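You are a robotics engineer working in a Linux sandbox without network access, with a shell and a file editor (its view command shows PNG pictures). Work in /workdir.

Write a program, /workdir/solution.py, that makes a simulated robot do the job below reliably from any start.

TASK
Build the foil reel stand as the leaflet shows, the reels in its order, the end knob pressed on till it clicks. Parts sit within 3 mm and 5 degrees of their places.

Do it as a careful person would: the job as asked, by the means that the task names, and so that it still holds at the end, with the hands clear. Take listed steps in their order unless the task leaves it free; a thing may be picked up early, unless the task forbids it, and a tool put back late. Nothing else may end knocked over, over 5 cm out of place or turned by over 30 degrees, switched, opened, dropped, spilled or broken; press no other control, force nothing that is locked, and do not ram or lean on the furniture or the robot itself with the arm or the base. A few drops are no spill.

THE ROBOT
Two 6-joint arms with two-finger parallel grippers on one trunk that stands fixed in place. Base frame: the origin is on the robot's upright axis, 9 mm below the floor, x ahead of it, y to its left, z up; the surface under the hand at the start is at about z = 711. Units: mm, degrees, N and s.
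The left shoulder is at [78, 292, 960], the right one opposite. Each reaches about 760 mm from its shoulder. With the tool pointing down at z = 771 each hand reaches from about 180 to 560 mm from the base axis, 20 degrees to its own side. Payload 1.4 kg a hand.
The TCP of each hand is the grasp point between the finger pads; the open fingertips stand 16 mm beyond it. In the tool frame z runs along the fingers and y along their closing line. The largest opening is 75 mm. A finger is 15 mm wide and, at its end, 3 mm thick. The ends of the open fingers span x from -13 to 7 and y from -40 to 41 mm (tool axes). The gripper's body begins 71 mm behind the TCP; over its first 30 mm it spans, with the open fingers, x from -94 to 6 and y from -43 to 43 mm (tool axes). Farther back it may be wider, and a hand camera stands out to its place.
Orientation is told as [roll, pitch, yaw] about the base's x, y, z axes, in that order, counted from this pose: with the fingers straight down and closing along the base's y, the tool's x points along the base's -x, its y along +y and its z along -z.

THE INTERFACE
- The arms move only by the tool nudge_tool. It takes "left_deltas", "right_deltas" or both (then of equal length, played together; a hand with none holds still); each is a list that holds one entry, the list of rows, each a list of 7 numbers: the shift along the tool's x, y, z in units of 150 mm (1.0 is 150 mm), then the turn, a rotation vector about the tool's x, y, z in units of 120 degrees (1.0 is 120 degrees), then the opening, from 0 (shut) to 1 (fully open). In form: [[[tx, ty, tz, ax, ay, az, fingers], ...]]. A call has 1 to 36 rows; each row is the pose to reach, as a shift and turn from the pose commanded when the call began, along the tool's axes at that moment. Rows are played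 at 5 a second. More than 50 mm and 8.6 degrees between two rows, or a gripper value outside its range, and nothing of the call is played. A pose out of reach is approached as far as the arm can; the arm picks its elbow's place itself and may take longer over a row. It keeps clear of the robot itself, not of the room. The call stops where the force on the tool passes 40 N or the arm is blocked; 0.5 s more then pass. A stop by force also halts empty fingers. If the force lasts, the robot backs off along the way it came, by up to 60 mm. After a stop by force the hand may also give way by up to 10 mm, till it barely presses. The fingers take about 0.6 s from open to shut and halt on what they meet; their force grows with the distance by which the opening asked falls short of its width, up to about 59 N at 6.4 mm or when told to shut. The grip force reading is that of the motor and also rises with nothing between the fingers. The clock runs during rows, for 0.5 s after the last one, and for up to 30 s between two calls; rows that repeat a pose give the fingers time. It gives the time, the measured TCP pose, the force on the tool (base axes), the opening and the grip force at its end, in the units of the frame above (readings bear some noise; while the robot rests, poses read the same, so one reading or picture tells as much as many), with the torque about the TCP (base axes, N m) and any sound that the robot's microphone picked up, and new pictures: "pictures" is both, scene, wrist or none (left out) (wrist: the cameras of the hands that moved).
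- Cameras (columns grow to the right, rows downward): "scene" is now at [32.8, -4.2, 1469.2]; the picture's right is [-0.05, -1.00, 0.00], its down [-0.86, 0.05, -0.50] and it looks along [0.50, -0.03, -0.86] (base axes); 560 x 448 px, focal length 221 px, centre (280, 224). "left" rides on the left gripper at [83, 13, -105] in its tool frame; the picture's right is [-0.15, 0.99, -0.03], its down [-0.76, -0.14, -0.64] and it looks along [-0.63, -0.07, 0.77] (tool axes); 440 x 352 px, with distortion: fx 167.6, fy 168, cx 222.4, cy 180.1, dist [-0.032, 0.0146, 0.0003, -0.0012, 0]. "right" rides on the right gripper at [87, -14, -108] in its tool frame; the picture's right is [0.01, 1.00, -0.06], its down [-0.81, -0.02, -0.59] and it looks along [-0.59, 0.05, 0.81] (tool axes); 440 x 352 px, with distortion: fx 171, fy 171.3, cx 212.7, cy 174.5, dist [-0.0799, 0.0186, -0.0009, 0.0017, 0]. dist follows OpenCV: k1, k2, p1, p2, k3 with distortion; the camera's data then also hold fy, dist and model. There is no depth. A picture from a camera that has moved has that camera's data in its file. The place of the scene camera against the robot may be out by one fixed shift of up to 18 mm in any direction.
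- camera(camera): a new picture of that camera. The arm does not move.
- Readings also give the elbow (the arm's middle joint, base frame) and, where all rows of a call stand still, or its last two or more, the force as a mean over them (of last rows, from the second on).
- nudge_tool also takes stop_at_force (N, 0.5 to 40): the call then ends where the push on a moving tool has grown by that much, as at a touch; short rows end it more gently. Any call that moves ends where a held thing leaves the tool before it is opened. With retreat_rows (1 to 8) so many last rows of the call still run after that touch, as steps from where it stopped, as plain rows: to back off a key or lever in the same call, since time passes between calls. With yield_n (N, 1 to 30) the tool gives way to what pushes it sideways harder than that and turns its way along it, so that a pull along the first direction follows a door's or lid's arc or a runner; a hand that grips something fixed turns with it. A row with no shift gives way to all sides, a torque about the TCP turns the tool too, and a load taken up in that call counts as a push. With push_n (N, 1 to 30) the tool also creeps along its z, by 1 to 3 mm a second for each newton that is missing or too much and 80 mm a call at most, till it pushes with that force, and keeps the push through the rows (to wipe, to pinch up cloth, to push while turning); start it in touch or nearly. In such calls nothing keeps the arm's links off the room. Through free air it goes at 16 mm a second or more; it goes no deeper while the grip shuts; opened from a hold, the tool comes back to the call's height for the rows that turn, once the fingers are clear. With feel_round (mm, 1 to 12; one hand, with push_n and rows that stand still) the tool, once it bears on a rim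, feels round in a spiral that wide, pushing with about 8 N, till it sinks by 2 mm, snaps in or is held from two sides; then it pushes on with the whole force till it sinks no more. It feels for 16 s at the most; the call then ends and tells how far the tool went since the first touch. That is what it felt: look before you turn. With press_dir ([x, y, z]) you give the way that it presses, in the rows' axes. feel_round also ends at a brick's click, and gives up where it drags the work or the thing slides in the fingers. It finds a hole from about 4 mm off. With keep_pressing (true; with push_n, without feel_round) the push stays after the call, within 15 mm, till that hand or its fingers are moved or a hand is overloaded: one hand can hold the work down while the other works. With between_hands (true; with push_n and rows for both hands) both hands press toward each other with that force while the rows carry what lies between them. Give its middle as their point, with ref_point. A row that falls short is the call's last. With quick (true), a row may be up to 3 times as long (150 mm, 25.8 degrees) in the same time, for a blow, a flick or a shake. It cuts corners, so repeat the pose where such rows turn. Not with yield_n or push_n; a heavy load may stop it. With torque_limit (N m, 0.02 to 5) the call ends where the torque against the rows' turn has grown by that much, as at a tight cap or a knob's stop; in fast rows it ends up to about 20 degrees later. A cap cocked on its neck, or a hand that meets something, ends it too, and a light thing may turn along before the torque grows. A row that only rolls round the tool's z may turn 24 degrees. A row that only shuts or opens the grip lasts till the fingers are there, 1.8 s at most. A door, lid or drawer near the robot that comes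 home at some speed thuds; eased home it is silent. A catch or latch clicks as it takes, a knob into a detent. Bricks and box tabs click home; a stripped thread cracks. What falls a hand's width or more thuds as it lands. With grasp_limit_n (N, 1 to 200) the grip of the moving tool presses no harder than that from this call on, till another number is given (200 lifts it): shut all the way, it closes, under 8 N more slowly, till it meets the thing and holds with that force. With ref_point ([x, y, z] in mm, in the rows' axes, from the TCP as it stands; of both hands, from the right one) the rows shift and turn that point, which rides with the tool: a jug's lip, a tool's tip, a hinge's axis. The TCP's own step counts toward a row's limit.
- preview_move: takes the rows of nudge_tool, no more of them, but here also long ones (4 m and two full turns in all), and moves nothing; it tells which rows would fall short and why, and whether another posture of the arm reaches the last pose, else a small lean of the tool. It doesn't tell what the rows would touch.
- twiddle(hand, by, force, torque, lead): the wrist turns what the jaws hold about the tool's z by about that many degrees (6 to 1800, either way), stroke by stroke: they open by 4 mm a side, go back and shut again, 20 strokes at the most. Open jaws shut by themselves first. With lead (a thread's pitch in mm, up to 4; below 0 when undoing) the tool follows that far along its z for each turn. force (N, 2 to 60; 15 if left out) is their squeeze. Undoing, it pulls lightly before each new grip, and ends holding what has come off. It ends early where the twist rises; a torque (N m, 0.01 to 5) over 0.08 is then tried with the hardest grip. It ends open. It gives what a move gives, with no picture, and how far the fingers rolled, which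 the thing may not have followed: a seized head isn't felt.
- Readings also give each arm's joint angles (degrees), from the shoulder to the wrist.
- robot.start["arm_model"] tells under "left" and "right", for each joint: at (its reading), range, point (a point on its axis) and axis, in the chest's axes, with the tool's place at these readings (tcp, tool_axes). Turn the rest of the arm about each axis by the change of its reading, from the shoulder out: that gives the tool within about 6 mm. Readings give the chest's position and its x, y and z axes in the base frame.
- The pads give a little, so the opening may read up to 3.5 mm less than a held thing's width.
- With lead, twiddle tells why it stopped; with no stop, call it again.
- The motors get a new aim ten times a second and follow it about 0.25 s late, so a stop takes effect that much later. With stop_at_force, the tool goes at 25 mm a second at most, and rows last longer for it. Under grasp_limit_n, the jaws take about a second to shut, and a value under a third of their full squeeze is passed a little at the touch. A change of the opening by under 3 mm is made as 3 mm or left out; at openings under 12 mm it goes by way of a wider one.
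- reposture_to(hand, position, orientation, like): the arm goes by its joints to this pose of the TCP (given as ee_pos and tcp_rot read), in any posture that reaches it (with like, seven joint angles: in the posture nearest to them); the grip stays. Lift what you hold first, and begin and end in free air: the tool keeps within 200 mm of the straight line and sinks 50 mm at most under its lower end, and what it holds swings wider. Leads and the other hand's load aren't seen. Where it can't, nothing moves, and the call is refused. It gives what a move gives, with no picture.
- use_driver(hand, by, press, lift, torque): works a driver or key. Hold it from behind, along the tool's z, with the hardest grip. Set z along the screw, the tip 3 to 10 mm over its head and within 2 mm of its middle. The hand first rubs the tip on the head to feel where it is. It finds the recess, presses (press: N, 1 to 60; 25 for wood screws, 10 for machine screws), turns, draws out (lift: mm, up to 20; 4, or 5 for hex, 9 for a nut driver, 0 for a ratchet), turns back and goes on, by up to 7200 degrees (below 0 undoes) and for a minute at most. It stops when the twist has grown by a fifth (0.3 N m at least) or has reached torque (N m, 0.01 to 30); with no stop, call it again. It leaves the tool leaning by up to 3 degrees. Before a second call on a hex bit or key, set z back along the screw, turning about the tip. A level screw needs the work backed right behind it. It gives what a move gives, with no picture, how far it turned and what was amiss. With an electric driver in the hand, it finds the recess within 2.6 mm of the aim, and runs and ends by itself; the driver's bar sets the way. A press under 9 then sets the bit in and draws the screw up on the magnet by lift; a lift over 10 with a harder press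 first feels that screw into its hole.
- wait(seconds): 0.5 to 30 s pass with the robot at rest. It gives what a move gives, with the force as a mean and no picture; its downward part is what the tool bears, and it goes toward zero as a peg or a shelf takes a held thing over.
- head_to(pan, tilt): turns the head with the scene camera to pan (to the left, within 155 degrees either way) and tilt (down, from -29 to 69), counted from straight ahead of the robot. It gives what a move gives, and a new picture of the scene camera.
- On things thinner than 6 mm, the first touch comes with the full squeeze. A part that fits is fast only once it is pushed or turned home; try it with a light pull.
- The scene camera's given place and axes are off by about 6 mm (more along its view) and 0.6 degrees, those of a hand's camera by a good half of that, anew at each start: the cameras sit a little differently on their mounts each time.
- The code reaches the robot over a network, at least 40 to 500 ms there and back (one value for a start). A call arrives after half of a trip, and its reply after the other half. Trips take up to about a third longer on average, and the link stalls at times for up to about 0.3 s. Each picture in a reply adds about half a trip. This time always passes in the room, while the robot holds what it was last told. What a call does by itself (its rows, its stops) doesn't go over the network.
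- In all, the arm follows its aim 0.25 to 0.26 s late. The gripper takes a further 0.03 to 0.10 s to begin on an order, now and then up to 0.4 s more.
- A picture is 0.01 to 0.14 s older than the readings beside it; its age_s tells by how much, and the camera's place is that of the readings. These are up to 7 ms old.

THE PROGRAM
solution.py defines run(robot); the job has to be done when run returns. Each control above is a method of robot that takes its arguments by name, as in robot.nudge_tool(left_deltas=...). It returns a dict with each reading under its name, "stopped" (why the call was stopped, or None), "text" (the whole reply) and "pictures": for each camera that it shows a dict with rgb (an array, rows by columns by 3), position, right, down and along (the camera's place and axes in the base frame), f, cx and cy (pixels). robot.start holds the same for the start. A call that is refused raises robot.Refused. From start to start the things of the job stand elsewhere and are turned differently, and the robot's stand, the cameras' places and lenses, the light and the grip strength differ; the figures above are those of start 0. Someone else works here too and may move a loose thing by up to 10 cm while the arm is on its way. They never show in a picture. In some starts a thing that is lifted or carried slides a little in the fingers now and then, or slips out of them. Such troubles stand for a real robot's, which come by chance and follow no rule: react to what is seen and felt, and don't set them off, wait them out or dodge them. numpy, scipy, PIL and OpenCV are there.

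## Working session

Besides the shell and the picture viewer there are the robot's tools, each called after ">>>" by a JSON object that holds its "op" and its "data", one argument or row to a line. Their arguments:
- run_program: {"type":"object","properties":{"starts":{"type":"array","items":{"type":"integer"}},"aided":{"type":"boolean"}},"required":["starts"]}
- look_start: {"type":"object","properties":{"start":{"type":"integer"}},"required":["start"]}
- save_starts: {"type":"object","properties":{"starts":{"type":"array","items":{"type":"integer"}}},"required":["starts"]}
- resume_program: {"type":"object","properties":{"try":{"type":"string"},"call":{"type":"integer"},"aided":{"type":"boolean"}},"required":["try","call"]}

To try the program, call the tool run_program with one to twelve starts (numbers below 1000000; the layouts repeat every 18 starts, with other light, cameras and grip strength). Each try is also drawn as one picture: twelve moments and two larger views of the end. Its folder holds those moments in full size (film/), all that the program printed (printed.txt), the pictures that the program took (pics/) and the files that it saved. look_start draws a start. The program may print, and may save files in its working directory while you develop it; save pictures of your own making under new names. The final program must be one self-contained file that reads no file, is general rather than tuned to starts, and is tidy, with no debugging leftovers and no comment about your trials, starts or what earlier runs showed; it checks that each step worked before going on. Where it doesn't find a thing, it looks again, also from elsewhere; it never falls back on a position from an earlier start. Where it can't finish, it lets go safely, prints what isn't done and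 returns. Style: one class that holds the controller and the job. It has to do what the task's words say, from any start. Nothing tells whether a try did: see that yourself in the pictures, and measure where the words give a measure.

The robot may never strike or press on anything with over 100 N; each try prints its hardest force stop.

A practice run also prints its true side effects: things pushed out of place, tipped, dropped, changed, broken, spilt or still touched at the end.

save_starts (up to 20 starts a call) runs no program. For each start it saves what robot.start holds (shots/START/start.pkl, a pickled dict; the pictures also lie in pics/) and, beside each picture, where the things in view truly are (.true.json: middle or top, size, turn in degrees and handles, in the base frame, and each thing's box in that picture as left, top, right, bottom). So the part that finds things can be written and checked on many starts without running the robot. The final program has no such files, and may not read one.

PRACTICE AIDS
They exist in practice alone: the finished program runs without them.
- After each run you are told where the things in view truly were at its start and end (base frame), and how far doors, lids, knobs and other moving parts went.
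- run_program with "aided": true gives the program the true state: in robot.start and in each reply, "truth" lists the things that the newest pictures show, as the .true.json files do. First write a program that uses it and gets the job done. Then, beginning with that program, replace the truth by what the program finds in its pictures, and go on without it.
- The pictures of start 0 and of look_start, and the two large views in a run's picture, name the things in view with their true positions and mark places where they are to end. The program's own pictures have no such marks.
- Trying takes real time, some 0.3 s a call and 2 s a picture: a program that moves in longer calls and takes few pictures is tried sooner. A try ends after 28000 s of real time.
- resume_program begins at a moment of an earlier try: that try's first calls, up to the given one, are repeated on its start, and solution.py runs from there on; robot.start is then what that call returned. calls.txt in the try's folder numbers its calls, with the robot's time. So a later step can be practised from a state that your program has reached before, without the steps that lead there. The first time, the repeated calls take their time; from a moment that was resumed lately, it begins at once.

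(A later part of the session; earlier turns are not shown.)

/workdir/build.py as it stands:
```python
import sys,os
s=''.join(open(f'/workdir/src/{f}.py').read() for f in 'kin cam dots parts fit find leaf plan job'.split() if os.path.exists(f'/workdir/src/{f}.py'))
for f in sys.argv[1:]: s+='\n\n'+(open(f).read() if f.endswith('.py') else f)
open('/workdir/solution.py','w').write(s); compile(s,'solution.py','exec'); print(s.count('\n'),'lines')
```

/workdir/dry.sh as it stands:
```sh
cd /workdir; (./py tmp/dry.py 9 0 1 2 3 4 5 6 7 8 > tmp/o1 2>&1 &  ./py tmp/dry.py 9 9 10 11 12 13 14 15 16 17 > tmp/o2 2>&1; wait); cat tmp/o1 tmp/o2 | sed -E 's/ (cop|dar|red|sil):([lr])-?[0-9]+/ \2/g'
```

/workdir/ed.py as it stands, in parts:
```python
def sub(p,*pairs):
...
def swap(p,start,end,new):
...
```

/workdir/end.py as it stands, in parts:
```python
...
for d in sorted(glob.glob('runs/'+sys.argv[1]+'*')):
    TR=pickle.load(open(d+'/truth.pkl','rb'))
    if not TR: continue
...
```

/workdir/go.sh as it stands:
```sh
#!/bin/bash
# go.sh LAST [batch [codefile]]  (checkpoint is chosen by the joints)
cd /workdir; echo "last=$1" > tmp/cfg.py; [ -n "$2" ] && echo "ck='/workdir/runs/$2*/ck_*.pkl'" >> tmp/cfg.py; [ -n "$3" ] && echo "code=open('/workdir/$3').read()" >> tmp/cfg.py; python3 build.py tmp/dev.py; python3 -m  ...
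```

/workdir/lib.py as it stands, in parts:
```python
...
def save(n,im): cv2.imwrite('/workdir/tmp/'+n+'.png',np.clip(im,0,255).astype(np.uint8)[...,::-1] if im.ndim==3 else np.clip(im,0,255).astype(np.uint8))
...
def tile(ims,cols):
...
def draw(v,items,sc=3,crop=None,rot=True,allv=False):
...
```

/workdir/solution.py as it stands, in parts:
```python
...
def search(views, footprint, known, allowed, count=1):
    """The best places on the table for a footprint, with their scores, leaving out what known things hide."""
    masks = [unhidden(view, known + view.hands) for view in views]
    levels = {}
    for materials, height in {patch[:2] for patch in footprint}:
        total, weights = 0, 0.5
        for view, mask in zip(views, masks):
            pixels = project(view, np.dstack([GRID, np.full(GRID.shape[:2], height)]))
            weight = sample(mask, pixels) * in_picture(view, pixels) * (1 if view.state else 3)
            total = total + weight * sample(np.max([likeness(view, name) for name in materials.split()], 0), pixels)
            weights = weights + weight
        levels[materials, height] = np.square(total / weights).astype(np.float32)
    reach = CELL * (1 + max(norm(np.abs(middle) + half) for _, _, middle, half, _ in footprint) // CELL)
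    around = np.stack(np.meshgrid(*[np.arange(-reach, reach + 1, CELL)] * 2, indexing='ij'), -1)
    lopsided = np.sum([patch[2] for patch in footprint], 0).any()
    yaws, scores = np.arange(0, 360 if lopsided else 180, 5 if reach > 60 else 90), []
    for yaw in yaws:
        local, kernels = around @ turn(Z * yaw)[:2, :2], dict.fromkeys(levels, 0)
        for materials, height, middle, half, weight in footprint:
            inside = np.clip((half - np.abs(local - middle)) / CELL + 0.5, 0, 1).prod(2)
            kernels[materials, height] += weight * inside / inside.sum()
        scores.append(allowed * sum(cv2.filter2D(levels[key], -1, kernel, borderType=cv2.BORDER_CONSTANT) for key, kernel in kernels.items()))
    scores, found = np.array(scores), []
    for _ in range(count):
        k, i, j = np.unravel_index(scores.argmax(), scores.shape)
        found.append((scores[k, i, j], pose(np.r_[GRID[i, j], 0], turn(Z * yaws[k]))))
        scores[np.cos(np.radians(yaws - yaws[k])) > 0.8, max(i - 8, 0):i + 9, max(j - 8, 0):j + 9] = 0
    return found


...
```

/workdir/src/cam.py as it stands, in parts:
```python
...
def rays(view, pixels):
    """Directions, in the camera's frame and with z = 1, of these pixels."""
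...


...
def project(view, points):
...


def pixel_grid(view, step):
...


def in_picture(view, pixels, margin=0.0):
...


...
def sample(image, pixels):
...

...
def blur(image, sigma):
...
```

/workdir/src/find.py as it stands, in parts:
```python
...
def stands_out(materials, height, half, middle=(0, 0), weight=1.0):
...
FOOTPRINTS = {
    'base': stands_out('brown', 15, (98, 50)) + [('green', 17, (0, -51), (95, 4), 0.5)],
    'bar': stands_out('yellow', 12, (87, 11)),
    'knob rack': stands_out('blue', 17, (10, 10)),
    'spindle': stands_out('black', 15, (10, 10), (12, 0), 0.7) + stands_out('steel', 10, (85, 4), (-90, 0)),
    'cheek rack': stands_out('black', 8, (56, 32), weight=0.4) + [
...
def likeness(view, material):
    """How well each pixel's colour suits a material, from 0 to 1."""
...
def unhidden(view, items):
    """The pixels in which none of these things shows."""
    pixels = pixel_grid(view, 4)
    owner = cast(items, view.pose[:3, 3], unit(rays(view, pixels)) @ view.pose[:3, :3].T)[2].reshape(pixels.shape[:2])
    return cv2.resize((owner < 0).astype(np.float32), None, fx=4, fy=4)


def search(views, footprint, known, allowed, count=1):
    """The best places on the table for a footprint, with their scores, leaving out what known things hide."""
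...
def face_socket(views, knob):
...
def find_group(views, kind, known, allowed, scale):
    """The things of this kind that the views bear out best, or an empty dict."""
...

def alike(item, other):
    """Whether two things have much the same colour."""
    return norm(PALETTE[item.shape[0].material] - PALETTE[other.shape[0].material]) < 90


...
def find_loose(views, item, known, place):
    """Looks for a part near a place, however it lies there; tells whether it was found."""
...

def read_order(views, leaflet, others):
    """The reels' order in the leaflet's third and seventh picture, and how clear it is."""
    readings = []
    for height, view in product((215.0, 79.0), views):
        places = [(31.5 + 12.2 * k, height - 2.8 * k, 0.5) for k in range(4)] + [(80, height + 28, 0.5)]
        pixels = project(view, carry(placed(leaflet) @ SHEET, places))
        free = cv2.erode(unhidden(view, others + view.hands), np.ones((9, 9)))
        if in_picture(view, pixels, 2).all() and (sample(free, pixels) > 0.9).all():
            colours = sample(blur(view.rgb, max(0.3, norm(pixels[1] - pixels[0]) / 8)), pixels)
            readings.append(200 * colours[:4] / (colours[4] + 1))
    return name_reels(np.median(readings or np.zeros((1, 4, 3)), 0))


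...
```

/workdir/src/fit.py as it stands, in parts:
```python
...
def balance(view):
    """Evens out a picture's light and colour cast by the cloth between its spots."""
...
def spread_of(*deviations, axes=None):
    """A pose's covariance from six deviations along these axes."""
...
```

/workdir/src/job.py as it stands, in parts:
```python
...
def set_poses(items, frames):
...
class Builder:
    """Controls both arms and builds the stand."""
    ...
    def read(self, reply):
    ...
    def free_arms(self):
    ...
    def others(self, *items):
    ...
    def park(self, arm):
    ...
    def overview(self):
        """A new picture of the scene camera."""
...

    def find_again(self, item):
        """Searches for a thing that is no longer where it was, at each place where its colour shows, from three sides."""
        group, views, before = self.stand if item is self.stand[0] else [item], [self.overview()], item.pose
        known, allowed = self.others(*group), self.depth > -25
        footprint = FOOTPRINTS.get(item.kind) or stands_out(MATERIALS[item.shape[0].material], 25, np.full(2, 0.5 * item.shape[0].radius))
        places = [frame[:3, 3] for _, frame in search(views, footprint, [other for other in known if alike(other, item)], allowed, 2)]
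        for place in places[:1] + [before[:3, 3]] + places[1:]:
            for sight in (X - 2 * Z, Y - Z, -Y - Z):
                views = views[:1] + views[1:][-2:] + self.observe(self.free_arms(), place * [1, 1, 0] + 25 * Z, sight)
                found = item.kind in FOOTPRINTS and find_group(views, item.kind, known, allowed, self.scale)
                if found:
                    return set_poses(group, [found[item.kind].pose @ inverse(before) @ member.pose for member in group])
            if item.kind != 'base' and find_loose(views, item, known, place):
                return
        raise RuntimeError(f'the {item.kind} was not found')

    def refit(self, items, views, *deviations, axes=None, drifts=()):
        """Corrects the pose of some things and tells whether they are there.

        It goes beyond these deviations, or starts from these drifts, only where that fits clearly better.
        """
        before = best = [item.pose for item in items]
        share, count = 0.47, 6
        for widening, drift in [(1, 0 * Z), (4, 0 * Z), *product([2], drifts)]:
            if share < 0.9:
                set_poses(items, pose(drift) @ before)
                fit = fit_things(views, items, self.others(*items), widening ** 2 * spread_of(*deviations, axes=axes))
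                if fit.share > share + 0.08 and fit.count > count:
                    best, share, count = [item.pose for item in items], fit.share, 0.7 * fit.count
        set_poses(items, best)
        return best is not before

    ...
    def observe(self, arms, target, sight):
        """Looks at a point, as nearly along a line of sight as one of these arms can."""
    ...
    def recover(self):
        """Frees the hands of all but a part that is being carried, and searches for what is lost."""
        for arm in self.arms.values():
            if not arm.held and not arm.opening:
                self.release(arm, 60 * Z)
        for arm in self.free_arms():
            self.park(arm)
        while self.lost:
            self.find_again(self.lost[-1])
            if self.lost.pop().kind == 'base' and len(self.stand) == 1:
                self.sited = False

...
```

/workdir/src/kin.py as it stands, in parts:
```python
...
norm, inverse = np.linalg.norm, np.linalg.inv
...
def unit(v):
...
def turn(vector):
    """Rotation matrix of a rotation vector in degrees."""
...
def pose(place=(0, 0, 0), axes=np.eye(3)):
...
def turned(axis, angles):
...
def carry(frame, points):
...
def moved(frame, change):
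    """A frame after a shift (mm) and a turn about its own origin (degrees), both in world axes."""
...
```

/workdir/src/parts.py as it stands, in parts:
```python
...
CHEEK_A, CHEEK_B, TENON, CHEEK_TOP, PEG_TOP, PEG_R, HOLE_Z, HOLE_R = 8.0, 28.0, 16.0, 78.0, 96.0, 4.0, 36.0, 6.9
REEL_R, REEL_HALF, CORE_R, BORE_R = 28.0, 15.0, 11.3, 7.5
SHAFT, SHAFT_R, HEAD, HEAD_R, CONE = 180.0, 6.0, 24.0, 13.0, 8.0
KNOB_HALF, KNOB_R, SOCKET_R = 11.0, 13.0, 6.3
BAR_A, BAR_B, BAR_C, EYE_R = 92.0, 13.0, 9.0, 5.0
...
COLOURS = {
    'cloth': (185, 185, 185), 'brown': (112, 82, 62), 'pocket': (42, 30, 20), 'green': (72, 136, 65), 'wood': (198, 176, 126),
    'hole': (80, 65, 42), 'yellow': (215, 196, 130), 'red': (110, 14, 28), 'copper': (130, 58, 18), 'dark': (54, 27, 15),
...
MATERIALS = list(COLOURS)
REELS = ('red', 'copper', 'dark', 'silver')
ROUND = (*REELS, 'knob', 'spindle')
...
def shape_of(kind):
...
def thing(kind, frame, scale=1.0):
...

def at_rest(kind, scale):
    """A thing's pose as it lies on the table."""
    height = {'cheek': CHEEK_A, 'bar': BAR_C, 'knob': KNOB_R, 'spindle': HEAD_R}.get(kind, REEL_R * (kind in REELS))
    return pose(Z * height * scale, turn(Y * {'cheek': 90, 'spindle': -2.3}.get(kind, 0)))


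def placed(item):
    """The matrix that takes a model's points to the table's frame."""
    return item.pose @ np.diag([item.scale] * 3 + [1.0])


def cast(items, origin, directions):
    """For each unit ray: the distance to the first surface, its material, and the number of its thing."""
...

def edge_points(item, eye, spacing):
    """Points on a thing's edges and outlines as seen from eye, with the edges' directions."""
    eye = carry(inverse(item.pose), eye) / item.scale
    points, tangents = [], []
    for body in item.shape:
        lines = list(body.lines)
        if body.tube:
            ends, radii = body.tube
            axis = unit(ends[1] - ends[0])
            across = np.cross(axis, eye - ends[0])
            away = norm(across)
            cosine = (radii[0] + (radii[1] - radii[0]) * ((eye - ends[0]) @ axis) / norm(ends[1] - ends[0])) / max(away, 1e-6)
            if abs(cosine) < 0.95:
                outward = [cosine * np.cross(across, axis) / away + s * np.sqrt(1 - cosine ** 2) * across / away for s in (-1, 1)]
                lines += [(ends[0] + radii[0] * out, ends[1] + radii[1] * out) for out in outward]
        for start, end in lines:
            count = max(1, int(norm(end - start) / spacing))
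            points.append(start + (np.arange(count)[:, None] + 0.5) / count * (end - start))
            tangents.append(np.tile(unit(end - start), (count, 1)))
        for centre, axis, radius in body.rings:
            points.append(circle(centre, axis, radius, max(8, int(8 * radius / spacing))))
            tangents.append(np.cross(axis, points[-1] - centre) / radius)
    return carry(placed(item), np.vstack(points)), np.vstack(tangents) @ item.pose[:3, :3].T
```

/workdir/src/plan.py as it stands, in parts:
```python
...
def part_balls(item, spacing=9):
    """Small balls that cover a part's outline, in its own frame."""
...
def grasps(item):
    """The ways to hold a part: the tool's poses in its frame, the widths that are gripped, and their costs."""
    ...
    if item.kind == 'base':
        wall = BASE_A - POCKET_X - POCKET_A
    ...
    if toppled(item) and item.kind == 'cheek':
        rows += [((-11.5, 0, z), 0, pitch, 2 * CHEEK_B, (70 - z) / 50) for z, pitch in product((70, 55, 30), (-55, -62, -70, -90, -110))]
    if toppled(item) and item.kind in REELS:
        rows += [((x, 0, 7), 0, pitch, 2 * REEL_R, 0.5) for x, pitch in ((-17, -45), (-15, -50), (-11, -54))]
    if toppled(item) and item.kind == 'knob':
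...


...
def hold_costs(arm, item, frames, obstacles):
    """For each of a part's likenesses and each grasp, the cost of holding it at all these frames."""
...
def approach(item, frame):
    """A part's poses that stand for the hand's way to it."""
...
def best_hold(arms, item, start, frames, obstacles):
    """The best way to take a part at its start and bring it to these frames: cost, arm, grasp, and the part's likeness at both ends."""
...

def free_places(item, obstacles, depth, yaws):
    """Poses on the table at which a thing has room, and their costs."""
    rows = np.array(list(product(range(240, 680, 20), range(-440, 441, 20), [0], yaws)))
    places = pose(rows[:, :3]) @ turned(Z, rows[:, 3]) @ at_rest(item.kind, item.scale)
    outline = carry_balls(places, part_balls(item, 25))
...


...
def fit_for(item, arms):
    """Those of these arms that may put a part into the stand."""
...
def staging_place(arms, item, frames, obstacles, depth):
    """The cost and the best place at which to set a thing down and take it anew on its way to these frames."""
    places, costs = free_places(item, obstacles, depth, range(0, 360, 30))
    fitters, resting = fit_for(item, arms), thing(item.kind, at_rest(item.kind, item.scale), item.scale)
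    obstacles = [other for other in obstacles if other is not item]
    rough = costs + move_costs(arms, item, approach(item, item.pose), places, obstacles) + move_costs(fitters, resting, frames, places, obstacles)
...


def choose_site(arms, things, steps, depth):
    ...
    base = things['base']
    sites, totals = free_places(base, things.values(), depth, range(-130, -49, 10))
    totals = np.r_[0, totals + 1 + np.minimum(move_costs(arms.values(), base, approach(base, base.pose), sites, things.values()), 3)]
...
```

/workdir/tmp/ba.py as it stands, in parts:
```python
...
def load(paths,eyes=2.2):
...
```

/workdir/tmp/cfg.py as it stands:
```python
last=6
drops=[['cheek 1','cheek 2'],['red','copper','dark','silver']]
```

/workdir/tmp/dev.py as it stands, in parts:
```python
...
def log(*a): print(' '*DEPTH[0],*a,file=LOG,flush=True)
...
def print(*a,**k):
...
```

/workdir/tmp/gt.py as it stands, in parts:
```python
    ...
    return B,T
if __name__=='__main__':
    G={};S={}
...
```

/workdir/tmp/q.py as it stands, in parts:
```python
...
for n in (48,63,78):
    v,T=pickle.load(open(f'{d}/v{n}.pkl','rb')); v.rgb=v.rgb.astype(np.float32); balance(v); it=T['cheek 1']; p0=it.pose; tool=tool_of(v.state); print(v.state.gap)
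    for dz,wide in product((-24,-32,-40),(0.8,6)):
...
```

```bash
cd /workdir && sed -n '/PRINT drop dark/,/was not found/p' runs/044_start94/log.txt | cut -c1-150 | head -20; ls runs/044_start94/v1[2-4]*.pkl; sed -n '/PRINT drop/,/no arm/p' runs/044_start92/log.txt | cut -c1-150 | head -20; ls runs/044_start92/v{8,9,10}?.pkl; cat src/fit.py
```

```text
 117 PRINT drop dark [401.6  57.8 137.6]
 118 fingers right 64.3 64.4 0.0 [-0.2  0.2  0. ]
 PRINT Trouble: the dark is not where it was [('play', 1310), ('read', 2025), ('read', 1293)]
 119 recover
 == CK 119 recover t 241.1
 120 fingers right 3.0 4.0 0.1 [-0.   0.1  0. ]
 121 slide [ 0.4  0.2 -3.1  0.   0.   0. ]
 147 found dark [401.4  58.1 137.7] tilt 1 [([441.0, 46.0, 735.0], 90)]
 PRINT Trouble: the dark was not found [('recover', 1912), ('find_again', 2048), ('find_again', 1504)]
runs/044_start94/v123.pkl
runs/044_start94/v125.pkl
runs/044_start94/v127.pkl
runs/044_start94/v130.pkl
runs/044_start94/v133.pkl
runs/044_start94/v136.pkl
runs/044_start94/v139.pkl
runs/044_start94/v142.pkl
runs/044_start94/v144.pkl
runs/044_start94/v147.pkl
runs/044_start94/v149.pkl
 85 PRINT drop cheek 2 [508.3 170.8  83.4]
 86 fingers left 24.8 24.8 0.1 [-0.2  0.3 -0.2]
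 PRINT Trouble: the cheek is not where it was [('play', 1310), ('read', 2025), ('read', 1293)]
 87 recover
 == CK 87 recover t 189.7
 88 fingers left 3.0 4.0 0.0 [ 0.1  0.  -0. ]
 99 found cheek [507.1 167.7 122. ] tilt 5 [([591.0, 202.0, 722.0], 90)]
 PRINT Trouble: the cheek was not found [('recover', 1912), ('find_again', 2048), ('find_again', 1504)]
 99 recover
 == CK 99 recover t 218.5
 105 found cheek [673.4 179.5  65. ] tilt 117 [([591.0, 202.0, 722.0], 90)]
 PRINT Trouble: no arm can take the cheek to its place [('set_cheek', 1678), ('fetch', 1602), ('pinch', 1564)]
runs/044_start92/v101.pkl
runs/044_start92/v103.pkl
runs/044_start92/v105.pkl
runs/044_start92/v91.pkl
runs/044_start92/v93.pkl
runs/044_start92/v96.pkl
runs/044_start92/v99.pkl

# Fitting models to pictures by their edges. Brightness counts less than hue, as the cloth is spotted in grey.
OPPONENT = np.array([[0.2, 0.2, 0.2], [0.8, -0.8, 0], [0.45, 0.45, -0.9]], np.float32)
PALETTE = np.array(list(COLOURS.values()), float)
STEP = 0.5


def balance(view):
    """Evens out a picture's light and colour cast by the cloth between its spots."""
    white = np.percentile(view.rgb, 85, axis=(0, 1)) + 1
    if len(view.spots) > 5:
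        between = on_level(view.pose, view.spots)[:, None] + circle(np.zeros(3), Z, 12.5, 9)
        colours = np.median(sample(view.rgb, project(view, between)), 1) + 1
        unclipped = colours[colours.max(1) <= max(245, np.percentile(colours.max(1), 20))]
        nearness = 1 / (1 + (norm(pixel_grid(view, 8)[:, :, None] - pixels_of(view, view.spots), axis=3) / 30) ** 2) ** 2
        light = cv2.resize(nearness @ colours.mean(1) / nearness.sum(2), view.rgb.shape[1::-1])
        white = np.median(unclipped / unclipped.mean(1, keepdims=True), 0) * light[..., None]
    view.even = view.rgb * (185 / white).astype(np.float32)
    view.opponent, view.likeness = blur(view.even @ OPPONENT.T, 0.6), {}


def edge_probes(view, items, others, reach):
    """Visible edge points of some things, and how much each offset across the edge looks like it."""
    eye = view.pose[:3, 3]
    found = [edge_points(item, eye, max(2.0, 2.2 * norm(item.pose[:3, 3] - eye) / view.focal[0])) for item in items]
    points, tangents = (np.vstack(column) for column in zip(*found))
    pixels = project(view, points)
    along = project(view, points + 0.1 * tangents) - pixels
    size = norm(along, axis=1) * 10 * norm(points - eye, axis=1) / view.focal[0]
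    keep = in_picture(view, pixels, 3) & (size > 0.1) & (points[:, 2] > -1)
    if keep.sum() < 4:
        return None
    points, pixels, along, size = points[keep], pixels[keep], unit(along[keep]), size[keep]
    normals = along[:, ::-1] * [1, -1]
    beside = pixels + np.array([-0.35, 0.35, -1.8, 1.8, -4, 4])[:, None, None] * normals
    distance, material, _ = (a.reshape(6, -1) for a in cast(items + others, eye, unit(rays(view, beside)) @ view.pose[:3, :3].T))
    colours = (PALETTE @ OPPONENT.T)[material]
    jump = colours[1] - colours[0]
    keep = distance[:2].min(0) > norm(points - eye, axis=1) * 0.97
    keep &= (material[0] == material[2]) & (material[1] == material[3]) & (material[0] != material[1])
    keep &= (material != MATERIALS.index('hand'))[:4].all(0) | (material[:2] == MATERIALS.index('hand')).any(0)
    if keep.sum() < 4:
        return None
    points, pixels, along, normals, jump, size, material = (a[keep] for a in (points, pixels, along, normals, jump, size, material.T))
    offsets = np.arange(-reach - 1, reach + 1.01, STEP)
    line = pixels[:, None] + offsets[:, None] * normals[:, None]
    profile = sum(sample(view.opponent, line + shift * along[:, None]) for shift in (-0.9, 0, 0.9)) / 3
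    slope = profile[:, 2:] - profile[:, :-2]
    # Where hue differs, light and shade may turn the step in brightness either way.
    hued = norm(jump[:, 1:], axis=1) > 25
    vague = ~hued & (norm(jump, axis=1) < 35)
    signed = np.einsum('nkc,nc->nk', slope, unit(jump * np.where(hued[:, None], [0.3, 1, 1], 1)))
    response = np.where(vague[:, None], norm(slope, axis=2), np.maximum(signed, 0))
    strength = response / (response + np.maximum(0.07 * norm(jump, axis=1, keepdims=True), 4))
    peak = np.zeros(response.shape, bool)
    peak[:, 1:-1] = (response[:, 1:-1] > response[:, :-2]) & (response[:, 1:-1] >= response[:, 2:]) & (strength[:, 1:-1] > 0.3)
    before, after = np.roll(response, 1, 1), np.roll(response, -1, 1)
    at = offsets[1:-1] + STEP * np.clip((after - before) / (2 * np.maximum(2 * response - before - after, 1e-6)), -1, 1)
    by_point = np.stack([((project(view, points + 0.1 * axis) - pixels) * normals).sum(1) * 10 for axis in (X, Y, Z)], 1)
    return dict(points=points, by_point=by_point, strength=strength, merit=strength * peak, at=at, pixels=pixels, normals=normals,
                weight=np.minimum(size, 1) * np.where(vague, 0.3, 1))


def best_guess(slope, probes, spread):
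    """The change of pose, drawn from this spread, that puts the most edges where the pictures have them."""
    draws = np.random.default_rng(0).standard_normal((400, len(spread)))
    strength, middle, mean = probes['strength'], probes['strength'].shape[1] // 2, np.zeros(len(spread))
    tie = inverse(spread) / 2
    for width in (3.0, 2.0, 1.0, 0.6):
        smooth = np.pad(cv2.GaussianBlur(strength ** 2, (15, 1), width), ((0, 0), (1, 1)))
        tries = np.vstack([mean, mean + draws @ np.linalg.cholesky(spread).T])
        column = np.clip(np.rint(slope @ tries.T / STEP).astype(int) + middle + 1, 0, smooth.shape[1] - 1)
        best = tries[np.argsort((tries @ tie * tries).sum(1) - probes['weight'] @ np.take_along_axis(smooth, column, 1))[:16]]
        mean, spread = best[0], np.cov(best.T) + 0.05 * spread
    return mean


def fit_things(views, items, others, spread, scale_spread=1e-3):
    """Moves some things, as one body, onto their edges in the views.

    spread is the covariance of the first thing's shift and turn. Gives the share of the edge points
    that are borne out, their number, and the covariance that is left.
    """
    prior = np.diag(np.r_[np.full(6, 1e-6), scale_spread ** 2])
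    prior[:6, :6] += spread
    total, result = np.zeros(7), SimpleNamespace(share=0.0, count=0, spread=spread, change=np.zeros(6))
    for reach, width in ((14, 1.0), (6, 0.15), (3, 0), (3, 0)):
        found = [p for p in (edge_probes(view, items, others + view.hands, reach) for view in views) if p]
        if not found:
            break
        probes = {key: np.concatenate([p[key] for p in found]) for key in found[0]}
        origin, by_point, rows = items[0].pose[:3, 3].copy(), probes['by_point'], np.arange(len(probes['at']))
        slope = np.c_[by_point, np.radians(np.cross(probes['points'] - origin, by_point)),
                      ((probes['points'] - origin * [1, 1, 0]) * by_point).sum(1) / 100]
        change = best_guess(slope, probes, prior * width) if width else np.zeros(7)
        for gate in (1.5, 1.0, 0.7, 0.5):
            apart = probes['at'] - (slope @ change)[:, None]
            merit = probes['merit'] ** 2 / (1 + (apart / gate / 1.5) ** 2) ** 2
            pick = merit.argmax(1)
            weight = probes['weight'] * merit[rows, pick] / 0.45 ** 2
            firmness = slope.T @ (slope * weight[:, None]) + inverse(prior)
            change = np.linalg.solve(firmness, slope.T @ (weight * probes['at'][rows, pick]) - np.linalg.solve(prior, total))
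        total += change
        motion = moved(pose(origin), change[:6]) @ pose(-origin)
        for item in items:
            item.pose = motion @ moved(item.pose, np.r_[(item.pose[:3, 3] - origin * [1, 1, 0]) * change[6] / 100, 0, 0, 0])
            item.scale *= 1 + change[6] / 100
        borne = (np.abs(apart[rows, pick]) < 0.9) & (probes['merit'][rows, pick] > 0.4)
        result = SimpleNamespace(share=np.average(borne, weights=probes['weight']), count=probes['weight'].sum(),
                                 spread=inverse(firmness)[:6, :6], change=total[:6], probes=probes, apart=apart[rows, pick], borne=borne)
    return result


def spread_of(*deviations, axes=None):
    """A pose's covariance from six deviations along these axes."""
    basis = np.kron(np.eye(2), np.eye(3) if axes is None else axes[:3, :3])
    return basis @ np.diag(np.square(deviations)) @ basis.T
ls: cannot access 'runs/044_start92/v8?.pkl': No such file or directory
```

```bash
cd /workdir && cat > tmp/d2.py <<'E'
from lib import *
def ld(run,n):
    v,T=pickle.load(open(glob.glob(f'runs/{run}/v{n}.pkl')[0],'rb')); v.rgb=v.rgb.astype(np.float32); balance(v); return v,T
ims=[]
for run,ns,m in (('044_start94',(123,125,127),'dark'),('044_start92',(91,93,96),'wood')):
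    for n in ns:
        v,T=ld(run,n); im=v.rgb
        if not v.state: im=cv2.resize(im[100:276,170:390],None,fx=2,fy=2); ims+=[im,cv2.resize(np.dstack([likeness(v,m)*255]*3)[100:276,170:390],None,fx=2,fy=2)]
        else: ims.append(im[::-1,::-1])
save('a',tile([np.ascontiguousarray(i) for i in ims],4))
E
./py tmp/d2.py
```

```text
(no output)
```

View /workdir/tmp/a.png

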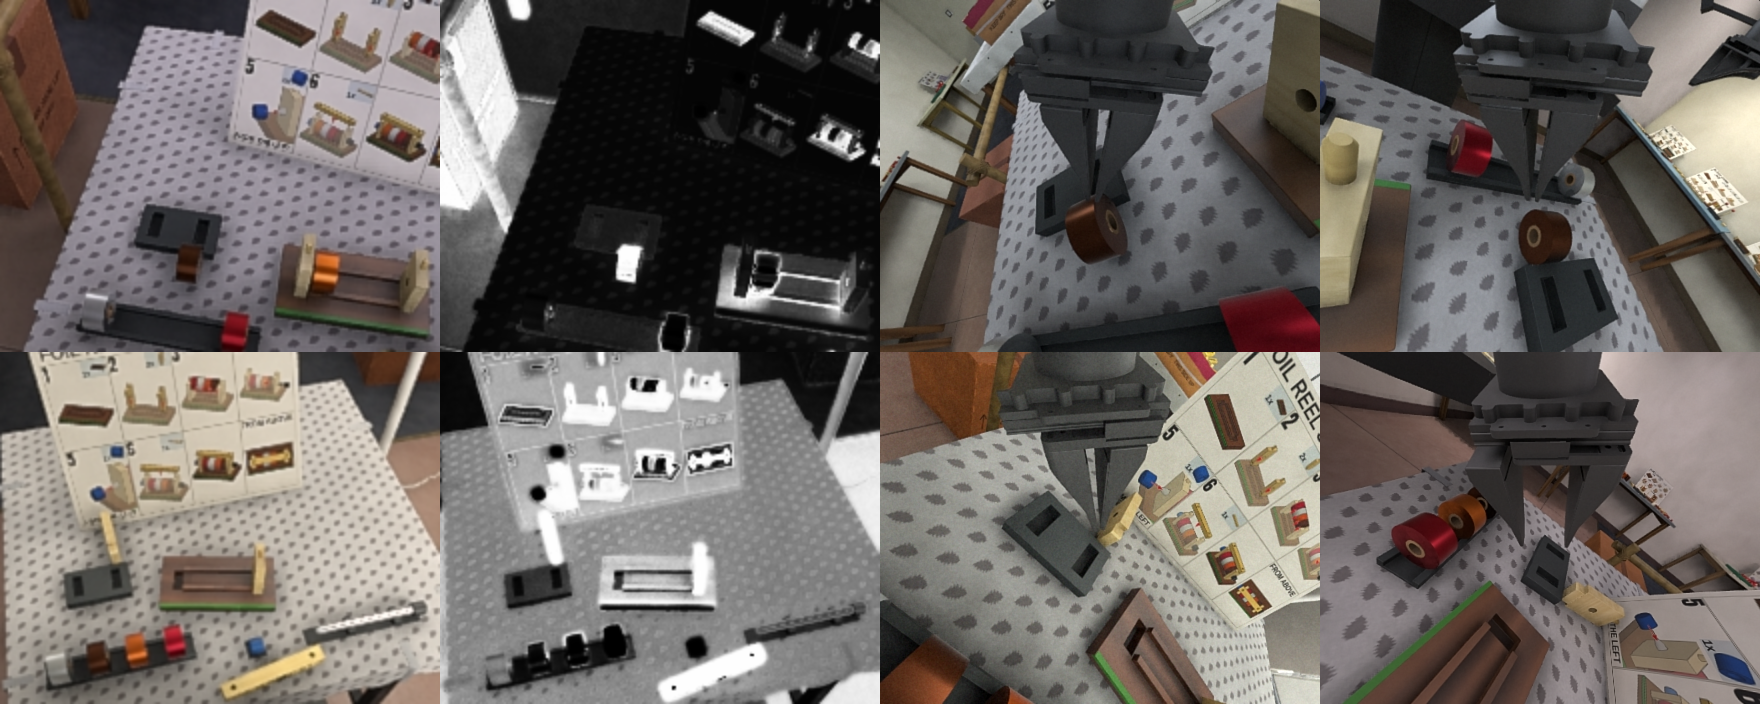

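```bash
cd /workdir && cat > tmp/fl.py <<'E'
from lib import *
import re
np.set_printoptions(precision=1)
def ld(d,n):
    v,T=pickle.load(open(f'{d}/v{n}.pkl','rb')); v.rgb=v.rgb.astype(np.float32); balance(v); return v,T
def cases(pat):
    for d in sorted(glob.glob('runs/'+pat)):
        L=open(d+'/log.txt').read().split('\n'); ns=sorted(int(os.path.basename(p)[1:-4]) for p in glob.glob(d+'/v*.pkl')); TR=pickle.load(open(d+'/truth.pkl','rb'))
        for i,l in enumerate(L):
            m=re.match(r'\s*(\d+) PRINT drop (.*?) \[',l)
            if not m or 'Trouble' not in ''.join(L[i:i+5]): continue
            n0=int(m[1]); use=[n for n in ns if n>n0][:4]; V=[ld(d,n) for n in use]; T=V[-1][1]; item=T[m[2]]
            for t in T.values(): t.shape=shape_of(t.kind)
            f=[x for x in L[i:] if ' found ' in x][0]; tr=eval(f[f.index('[(['):])[0]
            yield d,m[2],[v for v,_ in V],item,[t for t in T.values() if t is not item],tr
if __name__=='__main__':
    ims=[]; _f=fit_things
    def fit_things(*a):
        r=_f(*a); FITS.append('%.2f/%d'%(r.share,r.count)); return r
    import lib; lib.fit_things=fit_things; find_loose.__globals__['fit_things']=fit_things
    for d,name,V,item,known,tr in cases(sys.argv[1]):
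        FITS=[]; t=time.time(); ok=find_loose(V,item,known,np.array(tr[0])+[8,-6,0])
        c=carry(placed(item),{'cheek':40*Z,'spindle':-78*X}.get(item.kind,0*Z))
        print(d,name,ok,c,tr,*FITS,'%.1fs'%(time.time()-t))
        ims+=[draw(v,[item],2,300) for v in V[1:]]
    save('a',tile(ims,6))
E
./py tmp/fl.py '044_*'
```

```text
runs/044_start90 cheek 1 True [580.1  19.6  22.2] ([589.0, 18.0, 733.0], 90) 0.95/341 0.94/341 0.94/341 0.94/341 0.95/341 0.94/341 0.95/341 0.95/341 1.7s
runs/044_start91 cheek 2 False [465.8 -70.2 137. ] ([539.0, -80.0, 738.0], 90) 0.26/144 0.28/169 0.24/159 0.24/148 0.26/145 0.25/146 0.25/142 0.19/119 1.6s
runs/044_start92 cheek 2 True [594.8 201.5  27.8] ([591.0, 202.0, 722.0], 90) 0.94/299 0.94/298 0.94/298 0.94/298 0.94/298 0.94/298 0.94/298 0.51/235 1.6s
runs/044_start93 cheek 2 True [554.4 339.   33. ] ([549.0, 339.0, 734.0], 97) 0.88/429 0.88/429 0.88/429 0.88/429 0.88/429 0.88/429 0.88/429 0.88/429 1.7s
runs/044_start94 dark False [401.4  58.1 137.7] ([441.0, 46.0, 735.0], 90) 0.21/299 0.25/280 0.25/335 0.24/279 0.25/308 0.24/323 0.26/308 0.27/309 1.5s
runs/044_start95 cheek 1 True [647.1 -74.3  27.1] ([650.0, -66.0, 725.0], 90) 0.59/268 0.58/269 0.59/269 0.59/269 0.95/301 0.96/301 0.59/268 0.96/301 1.7s
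```

```bash
cd /workdir && cat > tmp/d3.py <<'E'
from lib import *
sys.path.insert(0,'tmp'); from fl import cases
_f=fit_things; P=[]
def ft(V,items,*a):
    P.append(items[0].pose); return _f(V,items,*a)
find_loose.__globals__['fit_things']=ft; ims=[]
for d,name,V,item,known,tr in cases('044_start9[14]'):
    P.clear(); find_loose(V,item,known,np.array(tr[0])+[8,-6,0]); item.pose=P[0]
    for v in V[1:]:
        ims.append(draw(v,[item],2,280,allv=True)); v.rgb=np.dstack([likeness(v,MATERIALS[item.shape[0].material])*255]*3); ims.append(draw(v,[item],2,280,allv=True))
save('a',tile(ims,6))
E
./py tmp/d3.py
```

```text
(no output)
```

View /workdir/tmp/a.png

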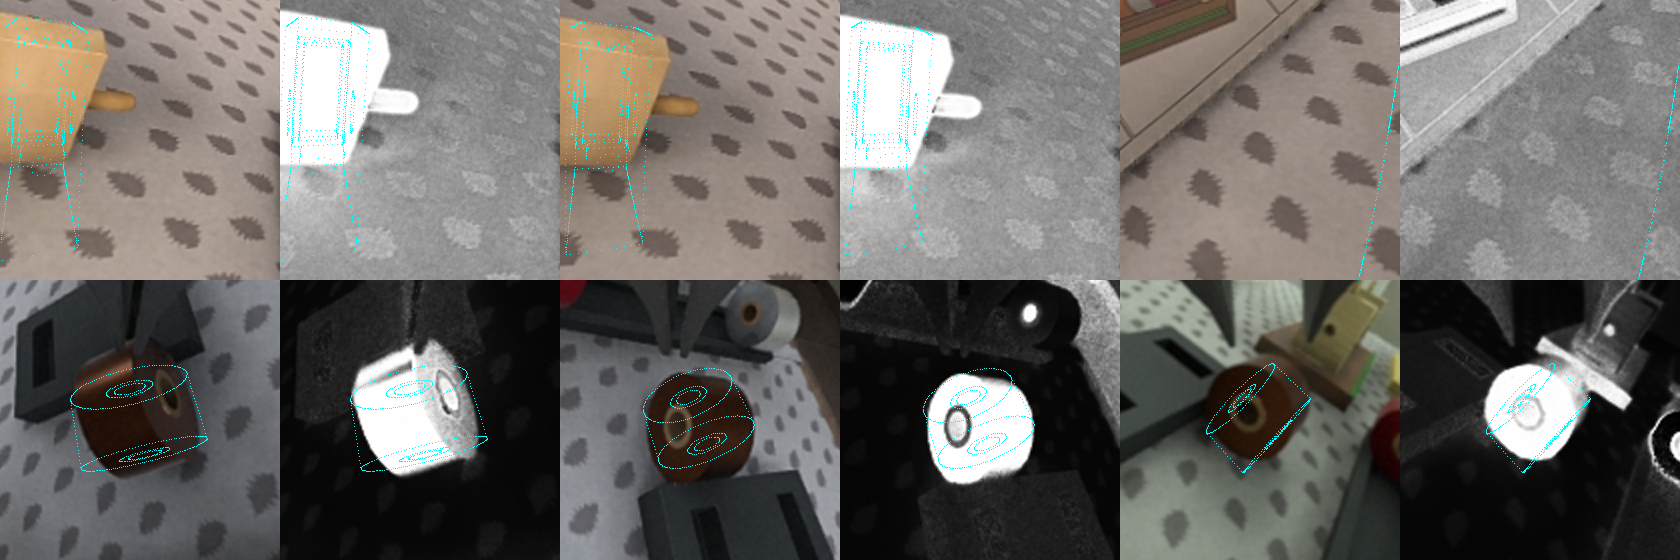

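```bash
cd /workdir && cat src/cam.py | sed -n 1,73p | grep -A6 "def pixel_grid\|def sample\|def blur" ; cat ed.py; cat > tmp/e.py <<'E'
from ed import *
swap('find','def alike(item, other):','def read_order(','''def mark_strays(view, item, known):
    """Notes in a view how far off the known things lie, and which pixels suit a part better than them."""
    pixels = pixel_grid(view, 1)
    distance, material, _ = (a.reshape(pixels.shape[:2]) for a in cast(known + view.hands, view.pose[:3, 3], sight_lines(view, pixels)))
    explained = np.maximum(np.choose(material, [likeness(view, name) for name in MATERIALS]), material >= MATERIALS.index('hand'))
    view.likeness['stray'] = blur(np.float32(likeness(view, MATERIALS[item.shape[0].material]) ** 2 * (1 - 0.6 * explained)), 0.8)
    view.distance = np.float32(distance)


def stray_score(view, points):
    """How well points suit the part that is marked in a view; hidden ones suit it middlingly."""
    pixels = project(view, points)
    in_sight = in_picture(view, pixels) & (sample(view.distance, pixels) > norm(points - view.pose[:3, 3], axis=-1) - 4)
    return np.where(in_sight, sample(view.likeness['stray'], pixels), 0.3)


def find_loose(views, item, known, place):
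    """Looks for a part near a place, however it lies there; tells whether it was found."""
    def merit(frames):
        return sum(stray_score(view, carry(frames.reshape(-1, 4, 4), points)).mean(1) for view in views).reshape(frames.shape[:-2])

    middle, random = item.shape[0].middle * item.scale, np.random.default_rng(0)
    points = 0.95 * (part_balls(item, 14)[:, :3] - middle)
    for view in views:
        mark_strays(view, item, known)
    frames = pose(place * [1, 1, 0] + random.uniform((-25, -25, 8), (25, 25, 55), (6000, 3)), Rotation.random(6000, 0).as_matrix())
    frames = frames[np.argsort(-merit(frames))[:24]]
    for step in np.geomspace(7, 0.5, 16):
        tries = moved(frames[:, None], random.normal(size=(24, 50, 6)) * step * (1, 1, 1, 2, 2, 2) * (np.arange(50) > 0)[:, None])
        frames = tries[np.arange(24), merit(tries).argmax(1)]
    frames, best, found = frames[np.argsort(-merit(frames))], 0, item.pose
    for frame in [*frames[::3], *frames[0] @ turned(Y, [90, 180]), frames[0] @ turned(Z, 90)]:
        item.pose = frame @ pose(-middle)
        fit = fit_things(views, [item], known, spread_of(3, 3, 3, 5, 5, 5))
        if fit.share > 0.62 and fit.share ** 2 * fit.count > max(best, 20):
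            best, found = fit.share ** 2 * fit.count, item.pose
    rolls = range(0, 360, 1 if item.kind in ROUND else 180 if item.kind == 'bar' else 360)
    item.pose = max(found @ turned(X, rolls), key=lambda frame: frame[2, 2])
    if best and item.kind == 'knob':
        face_socket(views, item)
    return best > 0


''')
E
python3 tmp/e.py; grep -n "unit(rays(" src/*.py; grep -n "def rays" -A8 src/cam.py; python3 -c "import scipy;print(scipy.__version__)"
```

```text
def pixel_grid(view, step):
    return np.stack(np.meshgrid(np.arange(0, view.size[0], step), np.arange(0, view.size[1], step)), -1) + (step - 1) / 2


def in_picture(view, pixels, margin=0.0):
    return ((pixels >= margin) & (pixels <= view.size - 1 - margin)).all(-1)

--
def sample(image, pixels):
    pixels = np.asarray(pixels, np.float32)
    grid = pixels if pixels.ndim == 3 else pixels.reshape(1, -1, 2)
    values = cv2.remap(image, grid[..., 0], grid[..., 1], cv2.INTER_LINEAR, borderMode=cv2.BORDER_REPLICATE)
    return values.reshape(pixels.shape[:-1] + image.shape[2:])


--
def blur(image, sigma):
    return cv2.GaussianBlur(image, (0, 0), sigma)

def sub(p,*pairs):
    p=p if '/' in p else f'/workdir/src/{p}.py'
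    s=open(p).read()
    for a,b in pairs:
        assert a in s,(p,a); s=s.replace(a,b)
    open(p,'w').write(s)
def swap(p,start,end,new):
    p=p if '/' in p else f'/workdir/src/{p}.py'
    s=open(p).read(); i=s.index(start); j=s.index(end,i+1) if end else len(s)
    open(p,'w').write(s[:i]+new+s[j:])
src/find.py:48:    owner = cast(items, view.pose[:3, 3], unit(rays(view, pixels)) @ view.pose[:3, :3].T)[2].reshape(pixels.shape[:2])
src/fit.py:36:    distance, material, _ = (a.reshape(6, -1) for a in cast(items + others, eye, unit(rays(view, beside)) @ view.pose[:3, :3].T))
18:def rays(view, pixels):
19-    """Directions, in the camera's frame and with z = 1, of these pixels."""
20-    matrix = np.array([[view.focal[0], 0, view.centre[0]], [0, view.focal[1], view.centre[1]], [0, 0, 1]])
21-    flat = cv2.undistortPointsIter(np.asarray(pixels, float).reshape(-1, 1, 2), matrix, view.dist, None, None, (1, 20, 0))
22-    return np.c_[flat.reshape(-1, 2), np.ones(len(flat))]
23-
24-
25-def pixels_of(view, local):
26-    """Pixels of points given in the camera's frame; far outside the picture for those out of view."""
1.16.1
```

```bash
cd /workdir && cat > tmp/e.py <<'E'
from ed import *
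sub('find',("""    pixels = pixel_grid(view, 1)
    distance, material, _ = (a.reshape(pixels.shape[:2]) for a in cast(known + view.hands, view.pose[:3, 3], sight_lines(view, pixels)))
""","""    distance, material, _ = shown(view, known + view.hands, pixel_grid(view, 1))
"""),("""    pixels = pixel_grid(view, 4)
    owner = cast(items, view.pose[:3, 3], unit(rays(view, pixels)) @ view.pose[:3, :3].T)[2].reshape(pixels.shape[:2])
    return cv2.resize((owner < 0).astype(np.float32), None, fx=4, fy=4)""","""    return cv2.resize(np.float32(shown(view, items, pixel_grid(view, 4))[2] < 0), None, fx=4, fy=4)"""),
("Rotation.random(6000, 0).as_matrix()","turn(random.normal(0, 100, (6000, 3)))"))
sub('fit',("(a.reshape(6, -1) for a in cast(items + others, eye, unit(rays(view, beside)) @ view.pose[:3, :3].T))","shown(view, items + others, beside)"))
sub('parts',("'cloth': (185, 185, 185)","'cloth': (185, 185, 186)"),("def edge_points(",'''def shown(view, items, pixels):
    """What the rays of these pixels meet."""
    return [found.reshape(pixels.shape[:-1]) for found in cast(items, view.pose[:3, 3], unit(rays(view, pixels)) @ view.pose[:3, :3].T)]


def edge_points('''))
swap('parts','def at_rest(','def placed(','''def at_rest(kind, scale, on_edge=False):
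    """A thing's pose as it lies on the table."""
    if kind == 'cheek':
        return pose(Z * CHEEK_B * scale, turn(X * 90)) if on_edge else pose(Z * CHEEK_A * scale, turn(Y * 90))
    height = {'bar': BAR_C, 'knob': KNOB_R, 'spindle': HEAD_R}.get(kind, REEL_R * (kind in REELS))
    return pose(Z * height * scale, turn(-2.3 * Y * (kind == 'spindle')))


''')
sub('plan',("""        rows += [((-11.5, 0, z), 0, pitch, 2 * CHEEK_B, (70 - z) / 50) for z, pitch in product((70, 55, 30), (-55, -62, -70, -90, -110))]
""","""        rows += [((-11.5, 0, z), 0, pitch, 2 * CHEEK_B, (70 - z) / 50) for z, pitch in product((70, 55, 30), (-55, -62, -70, -90, -110))]
        rows += [((0, -16, z), 90, pitch, 2 * CHEEK_A, (90 - z) / 50) for z, pitch in product((62, 40, 18), (-52, -62, -75, -95, -115, -135))]
"""),
("def free_places(item, obstacles, depth, yaws):","def free_places(item, rest, obstacles, depth, yaws):"),
("rows[:, 3]) @ at_rest(item.kind, item.scale)","rows[:, 3]) @ rest"),
("""    places, costs = free_places(item, obstacles, depth, range(0, 360, 30))
    fitters, resting = fit_for(item, arms), thing(item.kind, at_rest(item.kind, item.scale), item.scale)
""","""    fitters, resting = fit_for(item, arms), thing(item.kind, at_rest(item.kind, item.scale, abs(item.pose[2, 0]) < 0.85), item.scale)
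    places, costs = free_places(item, resting.pose, obstacles, depth, range(0, 360, 30))
"""),("free_places(base, things","free_places(base, pose(), things"))
swap('job','    def find_again(','    def refit(','''    def find_again(self, item):
        """Searches for a thing that is no longer where it was, at each place where its colour shows, from three sides."""
        group, views, before = self.stand if item is self.stand[0] else [item], [self.overview()], item.pose
        known, allowed = self.others(*group), self.depth > -25
        mark_strays(views[0], item, known)
        footprint = FOOTPRINTS.get(item.kind) or stands_out('stray', 25, np.full(2, 0.5 * item.shape[0].radius))
        places = [frame[:3, 3] for _, frame in search(views, footprint, known if item.kind in FOOTPRINTS else [], allowed, 2)]
        for place in places[:1] + [before[:3, 3]] + places[1:]:
            for sight in (X - 2 * Z, Y - Z, -Y - Z):
                views = views[:1] + views[1:][-2:] + self.observe(self.free_arms(), place * [1, 1, 0] + 25 * Z, sight)
                found = item.kind in FOOTPRINTS and find_group(views, item.kind, known, allowed, self.scale)
                if found:
                    return set_poses(group, [found[item.kind].pose @ inverse(before) @ member.pose for member in group])
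            if item.kind != 'base' and find_loose(views, item, known, place):
                return
        raise RuntimeError(f'the {item.kind} was not found')

''')
sub('job',("""        for arm in self.free_arms():
            self.park(arm)
        while""","""        for arm in self.free_arms():
            self.park(arm)
            arm.opening = 75.0
        while"""))
E
python3 tmp/e.py; ./py tmp/fl.py '044_*'; cat > tmp/d1.py <<'E'
from lib import *
sys.path.insert(0,'tmp'); from fl import cases
np.set_printoptions(precision=1,linewidth=200)
for d,name,V,item,known,tr in cases(sys.argv[1]):
    ck=sorted(glob.glob(d+'/ck_*.pkl'),key=lambda p:int(p.split('ck_')[1][:-4]))[-1]
    b=Builder.__new__(Builder); vars(b).update(pickle.load(open(ck,'rb')))
    mark_strays(V[0],item,known); print(d,[(round(s,2),f[:2,3]) for s,f in search(V[:1],stands_out('stray',25,np.full(2,.5*item.shape[0].radius)),[],b.depth>-25,2)],tr)
    if find_loose(V,item,known,np.array(tr[0])): b.things[name].pose=item.pose
    _,frames=b.steps[len(b.stand)-1]; item=b.things[name]; F=b.stand[0].pose@frames; t=time.time()
    h=best_hold(fit_for(item,b.free_arms()),item,item.pose,F,b.others()); c,p=staging_place(b.free_arms(),item,F,b.others(),b.depth)
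    print('   direct',h.cost,'staged',c,p is not None and p[:3,3],'%.1fs'%(time.time()-t),[np.isfinite(hold_costs(a,item,approach(item,item.pose),b.others())).sum() for a in [None,*b.arms.values()]])
E
./py tmp/d1.py '044_*'
```

```text
runs/044_start90 cheek 1 True [580.1  19.6  22.2] ([589.0, 18.0, 733.0], 90) 0.94/341 0.94/341 0.94/341 0.62/335 0.61/336 0.60/333 0.33/258 0.33/318 0.10/334 0.62/345 0.19/280 2.8s
runs/044_start91 cheek 2 False [465.8 -70.2 137. ] ([539.0, -80.0, 738.0], 90) 0.29/138 0.26/150 0.24/270 0.25/244 0.36/114 0.53/142 0.53/136 0.24/163 0.14/304 0.23/212 0.22/195 2.6s
runs/044_start92 cheek 2 True [594.8 201.5  27.8] ([591.0, 202.0, 722.0], 90) 0.93/298 0.93/298 0.94/298 0.94/298 0.37/199 0.93/298 0.21/191 0.53/273 0.11/288 0.59/276 0.31/326 2.6s
runs/044_start93 cheek 2 True [554.4 339.   33. ] ([549.0, 339.0, 734.0], 97) 0.87/429 0.88/429 0.89/429 0.51/410 0.52/410 0.51/408 0.51/409 0.23/395 0.04/351 0.56/409 0.21/470 2.6s
runs/044_start94 dark True [450.8  47.1  28.2] ([441.0, 46.0, 735.0], 90) 0.22/299 0.29/339 0.29/333 0.28/332 0.30/336 0.30/335 0.31/307 0.30/414 0.18/472 0.27/358 0.88/438 2.5s
runs/044_start95 cheek 1 True [647.1 -74.3  27.1] ([650.0, -66.0, 725.0], 90) 0.95/301 0.96/301 0.95/301 0.95/301 0.95/301 0.57/274 0.57/268 0.55/260 0.05/259 0.61/274 0.32/369 2.6s
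runs/044_start90 [(np.float32(0.35), array([580.,  47.])), (np.float32(0.35), array([580.,  47.]))] ([589.0, 18.0, 733.0], 90)
   direct inf staged inf False 1.0s [np.int64(0), np.int64(0), np.int64(0)]
runs/044_start91 [(np.float32(0.15), array([517., -70.])), (np.float32(0.15), array([517., -70.]))] ([539.0, -80.0, 738.0], 90)
   direct inf staged inf False 0.9s [np.int64(16), np.int64(0), np.int64(0)]
runs/044_start92 [(np.float32(0.23), array([589., 200.])), (np.float32(0.23), array([589., 200.]))] ([591.0, 202.0, 722.0], 90)
   direct inf staged 3.222882105551693 [280.  220.   27.2] 5.3s [np.int64(8), np.int64(6), np.int64(0)]
runs/044_start93 [(np.float32(0.19), array([532., 329.])), (np.float32(0.19), array([532., 329.]))] ([549.0, 339.0, 734.0], 97)
   direct inf staged 3.0392113705352997 [380.  300.   27.3] 3.8s [np.int64(4), np.int64(4), np.int64(0)]
runs/044_start94 [(np.float32(0.45), array([463.,  50.])), (np.float32(0.45), array([463.,  50.]))] ([441.0, 46.0, 735.0], 90)
   direct 1.4489433526376843 staged 1.1925764564980976 [420.    0.   27.7] 3.3s [np.int64(38), np.int64(30), np.int64(9)]
runs/044_start95 [(np.float32(0.28), array([625., -64.])), (np.float32(0.28), array([625., -64.]))] ([650.0, -66.0, 725.0], 90)
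   direct inf staged 4.821051765301239 [ 320.  -340.    26.6] 3.9s [np.int64(9), np.int64(0), np.int64(2)]
```

```bash
cd /workdir && python3 - <<'E'
from ed import *
sub('find',("5 if reach > 60 else 90","5 if reach > 70 else 180"))
E
./go.sh 6; echo "drops=[['cheek 1','cheek 2'],['red','copper','dark','silver']]" >> tmp/cfg.py; bash dry.sh 2>&1 | tail -3; tail -3 solution.py | cut -c1-80
```

```text
2087 lines
15 480,-60,-100 bas:r-15 bas:r-15 che:l-42 che:l-35 l r r l spi:r32 brace1.7 kno:l-45 spi:r-38 r r r l bar:r-30 | 170 calls 423s cpu 12
16 480,-99,-109 bas:r-15 che:l-42 che:l-35 l r r l spi:r32 brace1.8 kno:l-45 spi:r-38 r r r l bar:r-15 | 161 calls 389s cpu 9
17 420,-40,-89 bas:r-15 che:l-35 che:l-15 l r r l spi:r22 brace1.7 kno:l-45 spi:r22 r r r l bar:r-15 | 160 calls 385s cpu 8
        log('EXC',[(f.name,f.lineno) for f in traceback.extract_tb(sys.exc_info(
    if robot.start.get('truth'): b.robot.camera(camera='scene')
    pickle.dump(REC,open('rec.pkl','wb')); pickle.dump(TRUTH,open('truth.pkl','w
```

```bash
cd /workdir && ./go.sh 6; echo "drops=[['cheek 1','cheek 2','none'],['red','copper','dark','silver']]" >> tmp/cfg.py; cat tmp/cfg.py
```

```text
2087 lines
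last=6
drops=[['cheek 1','cheek 2','none'],['red','copper','dark','silver']]
```

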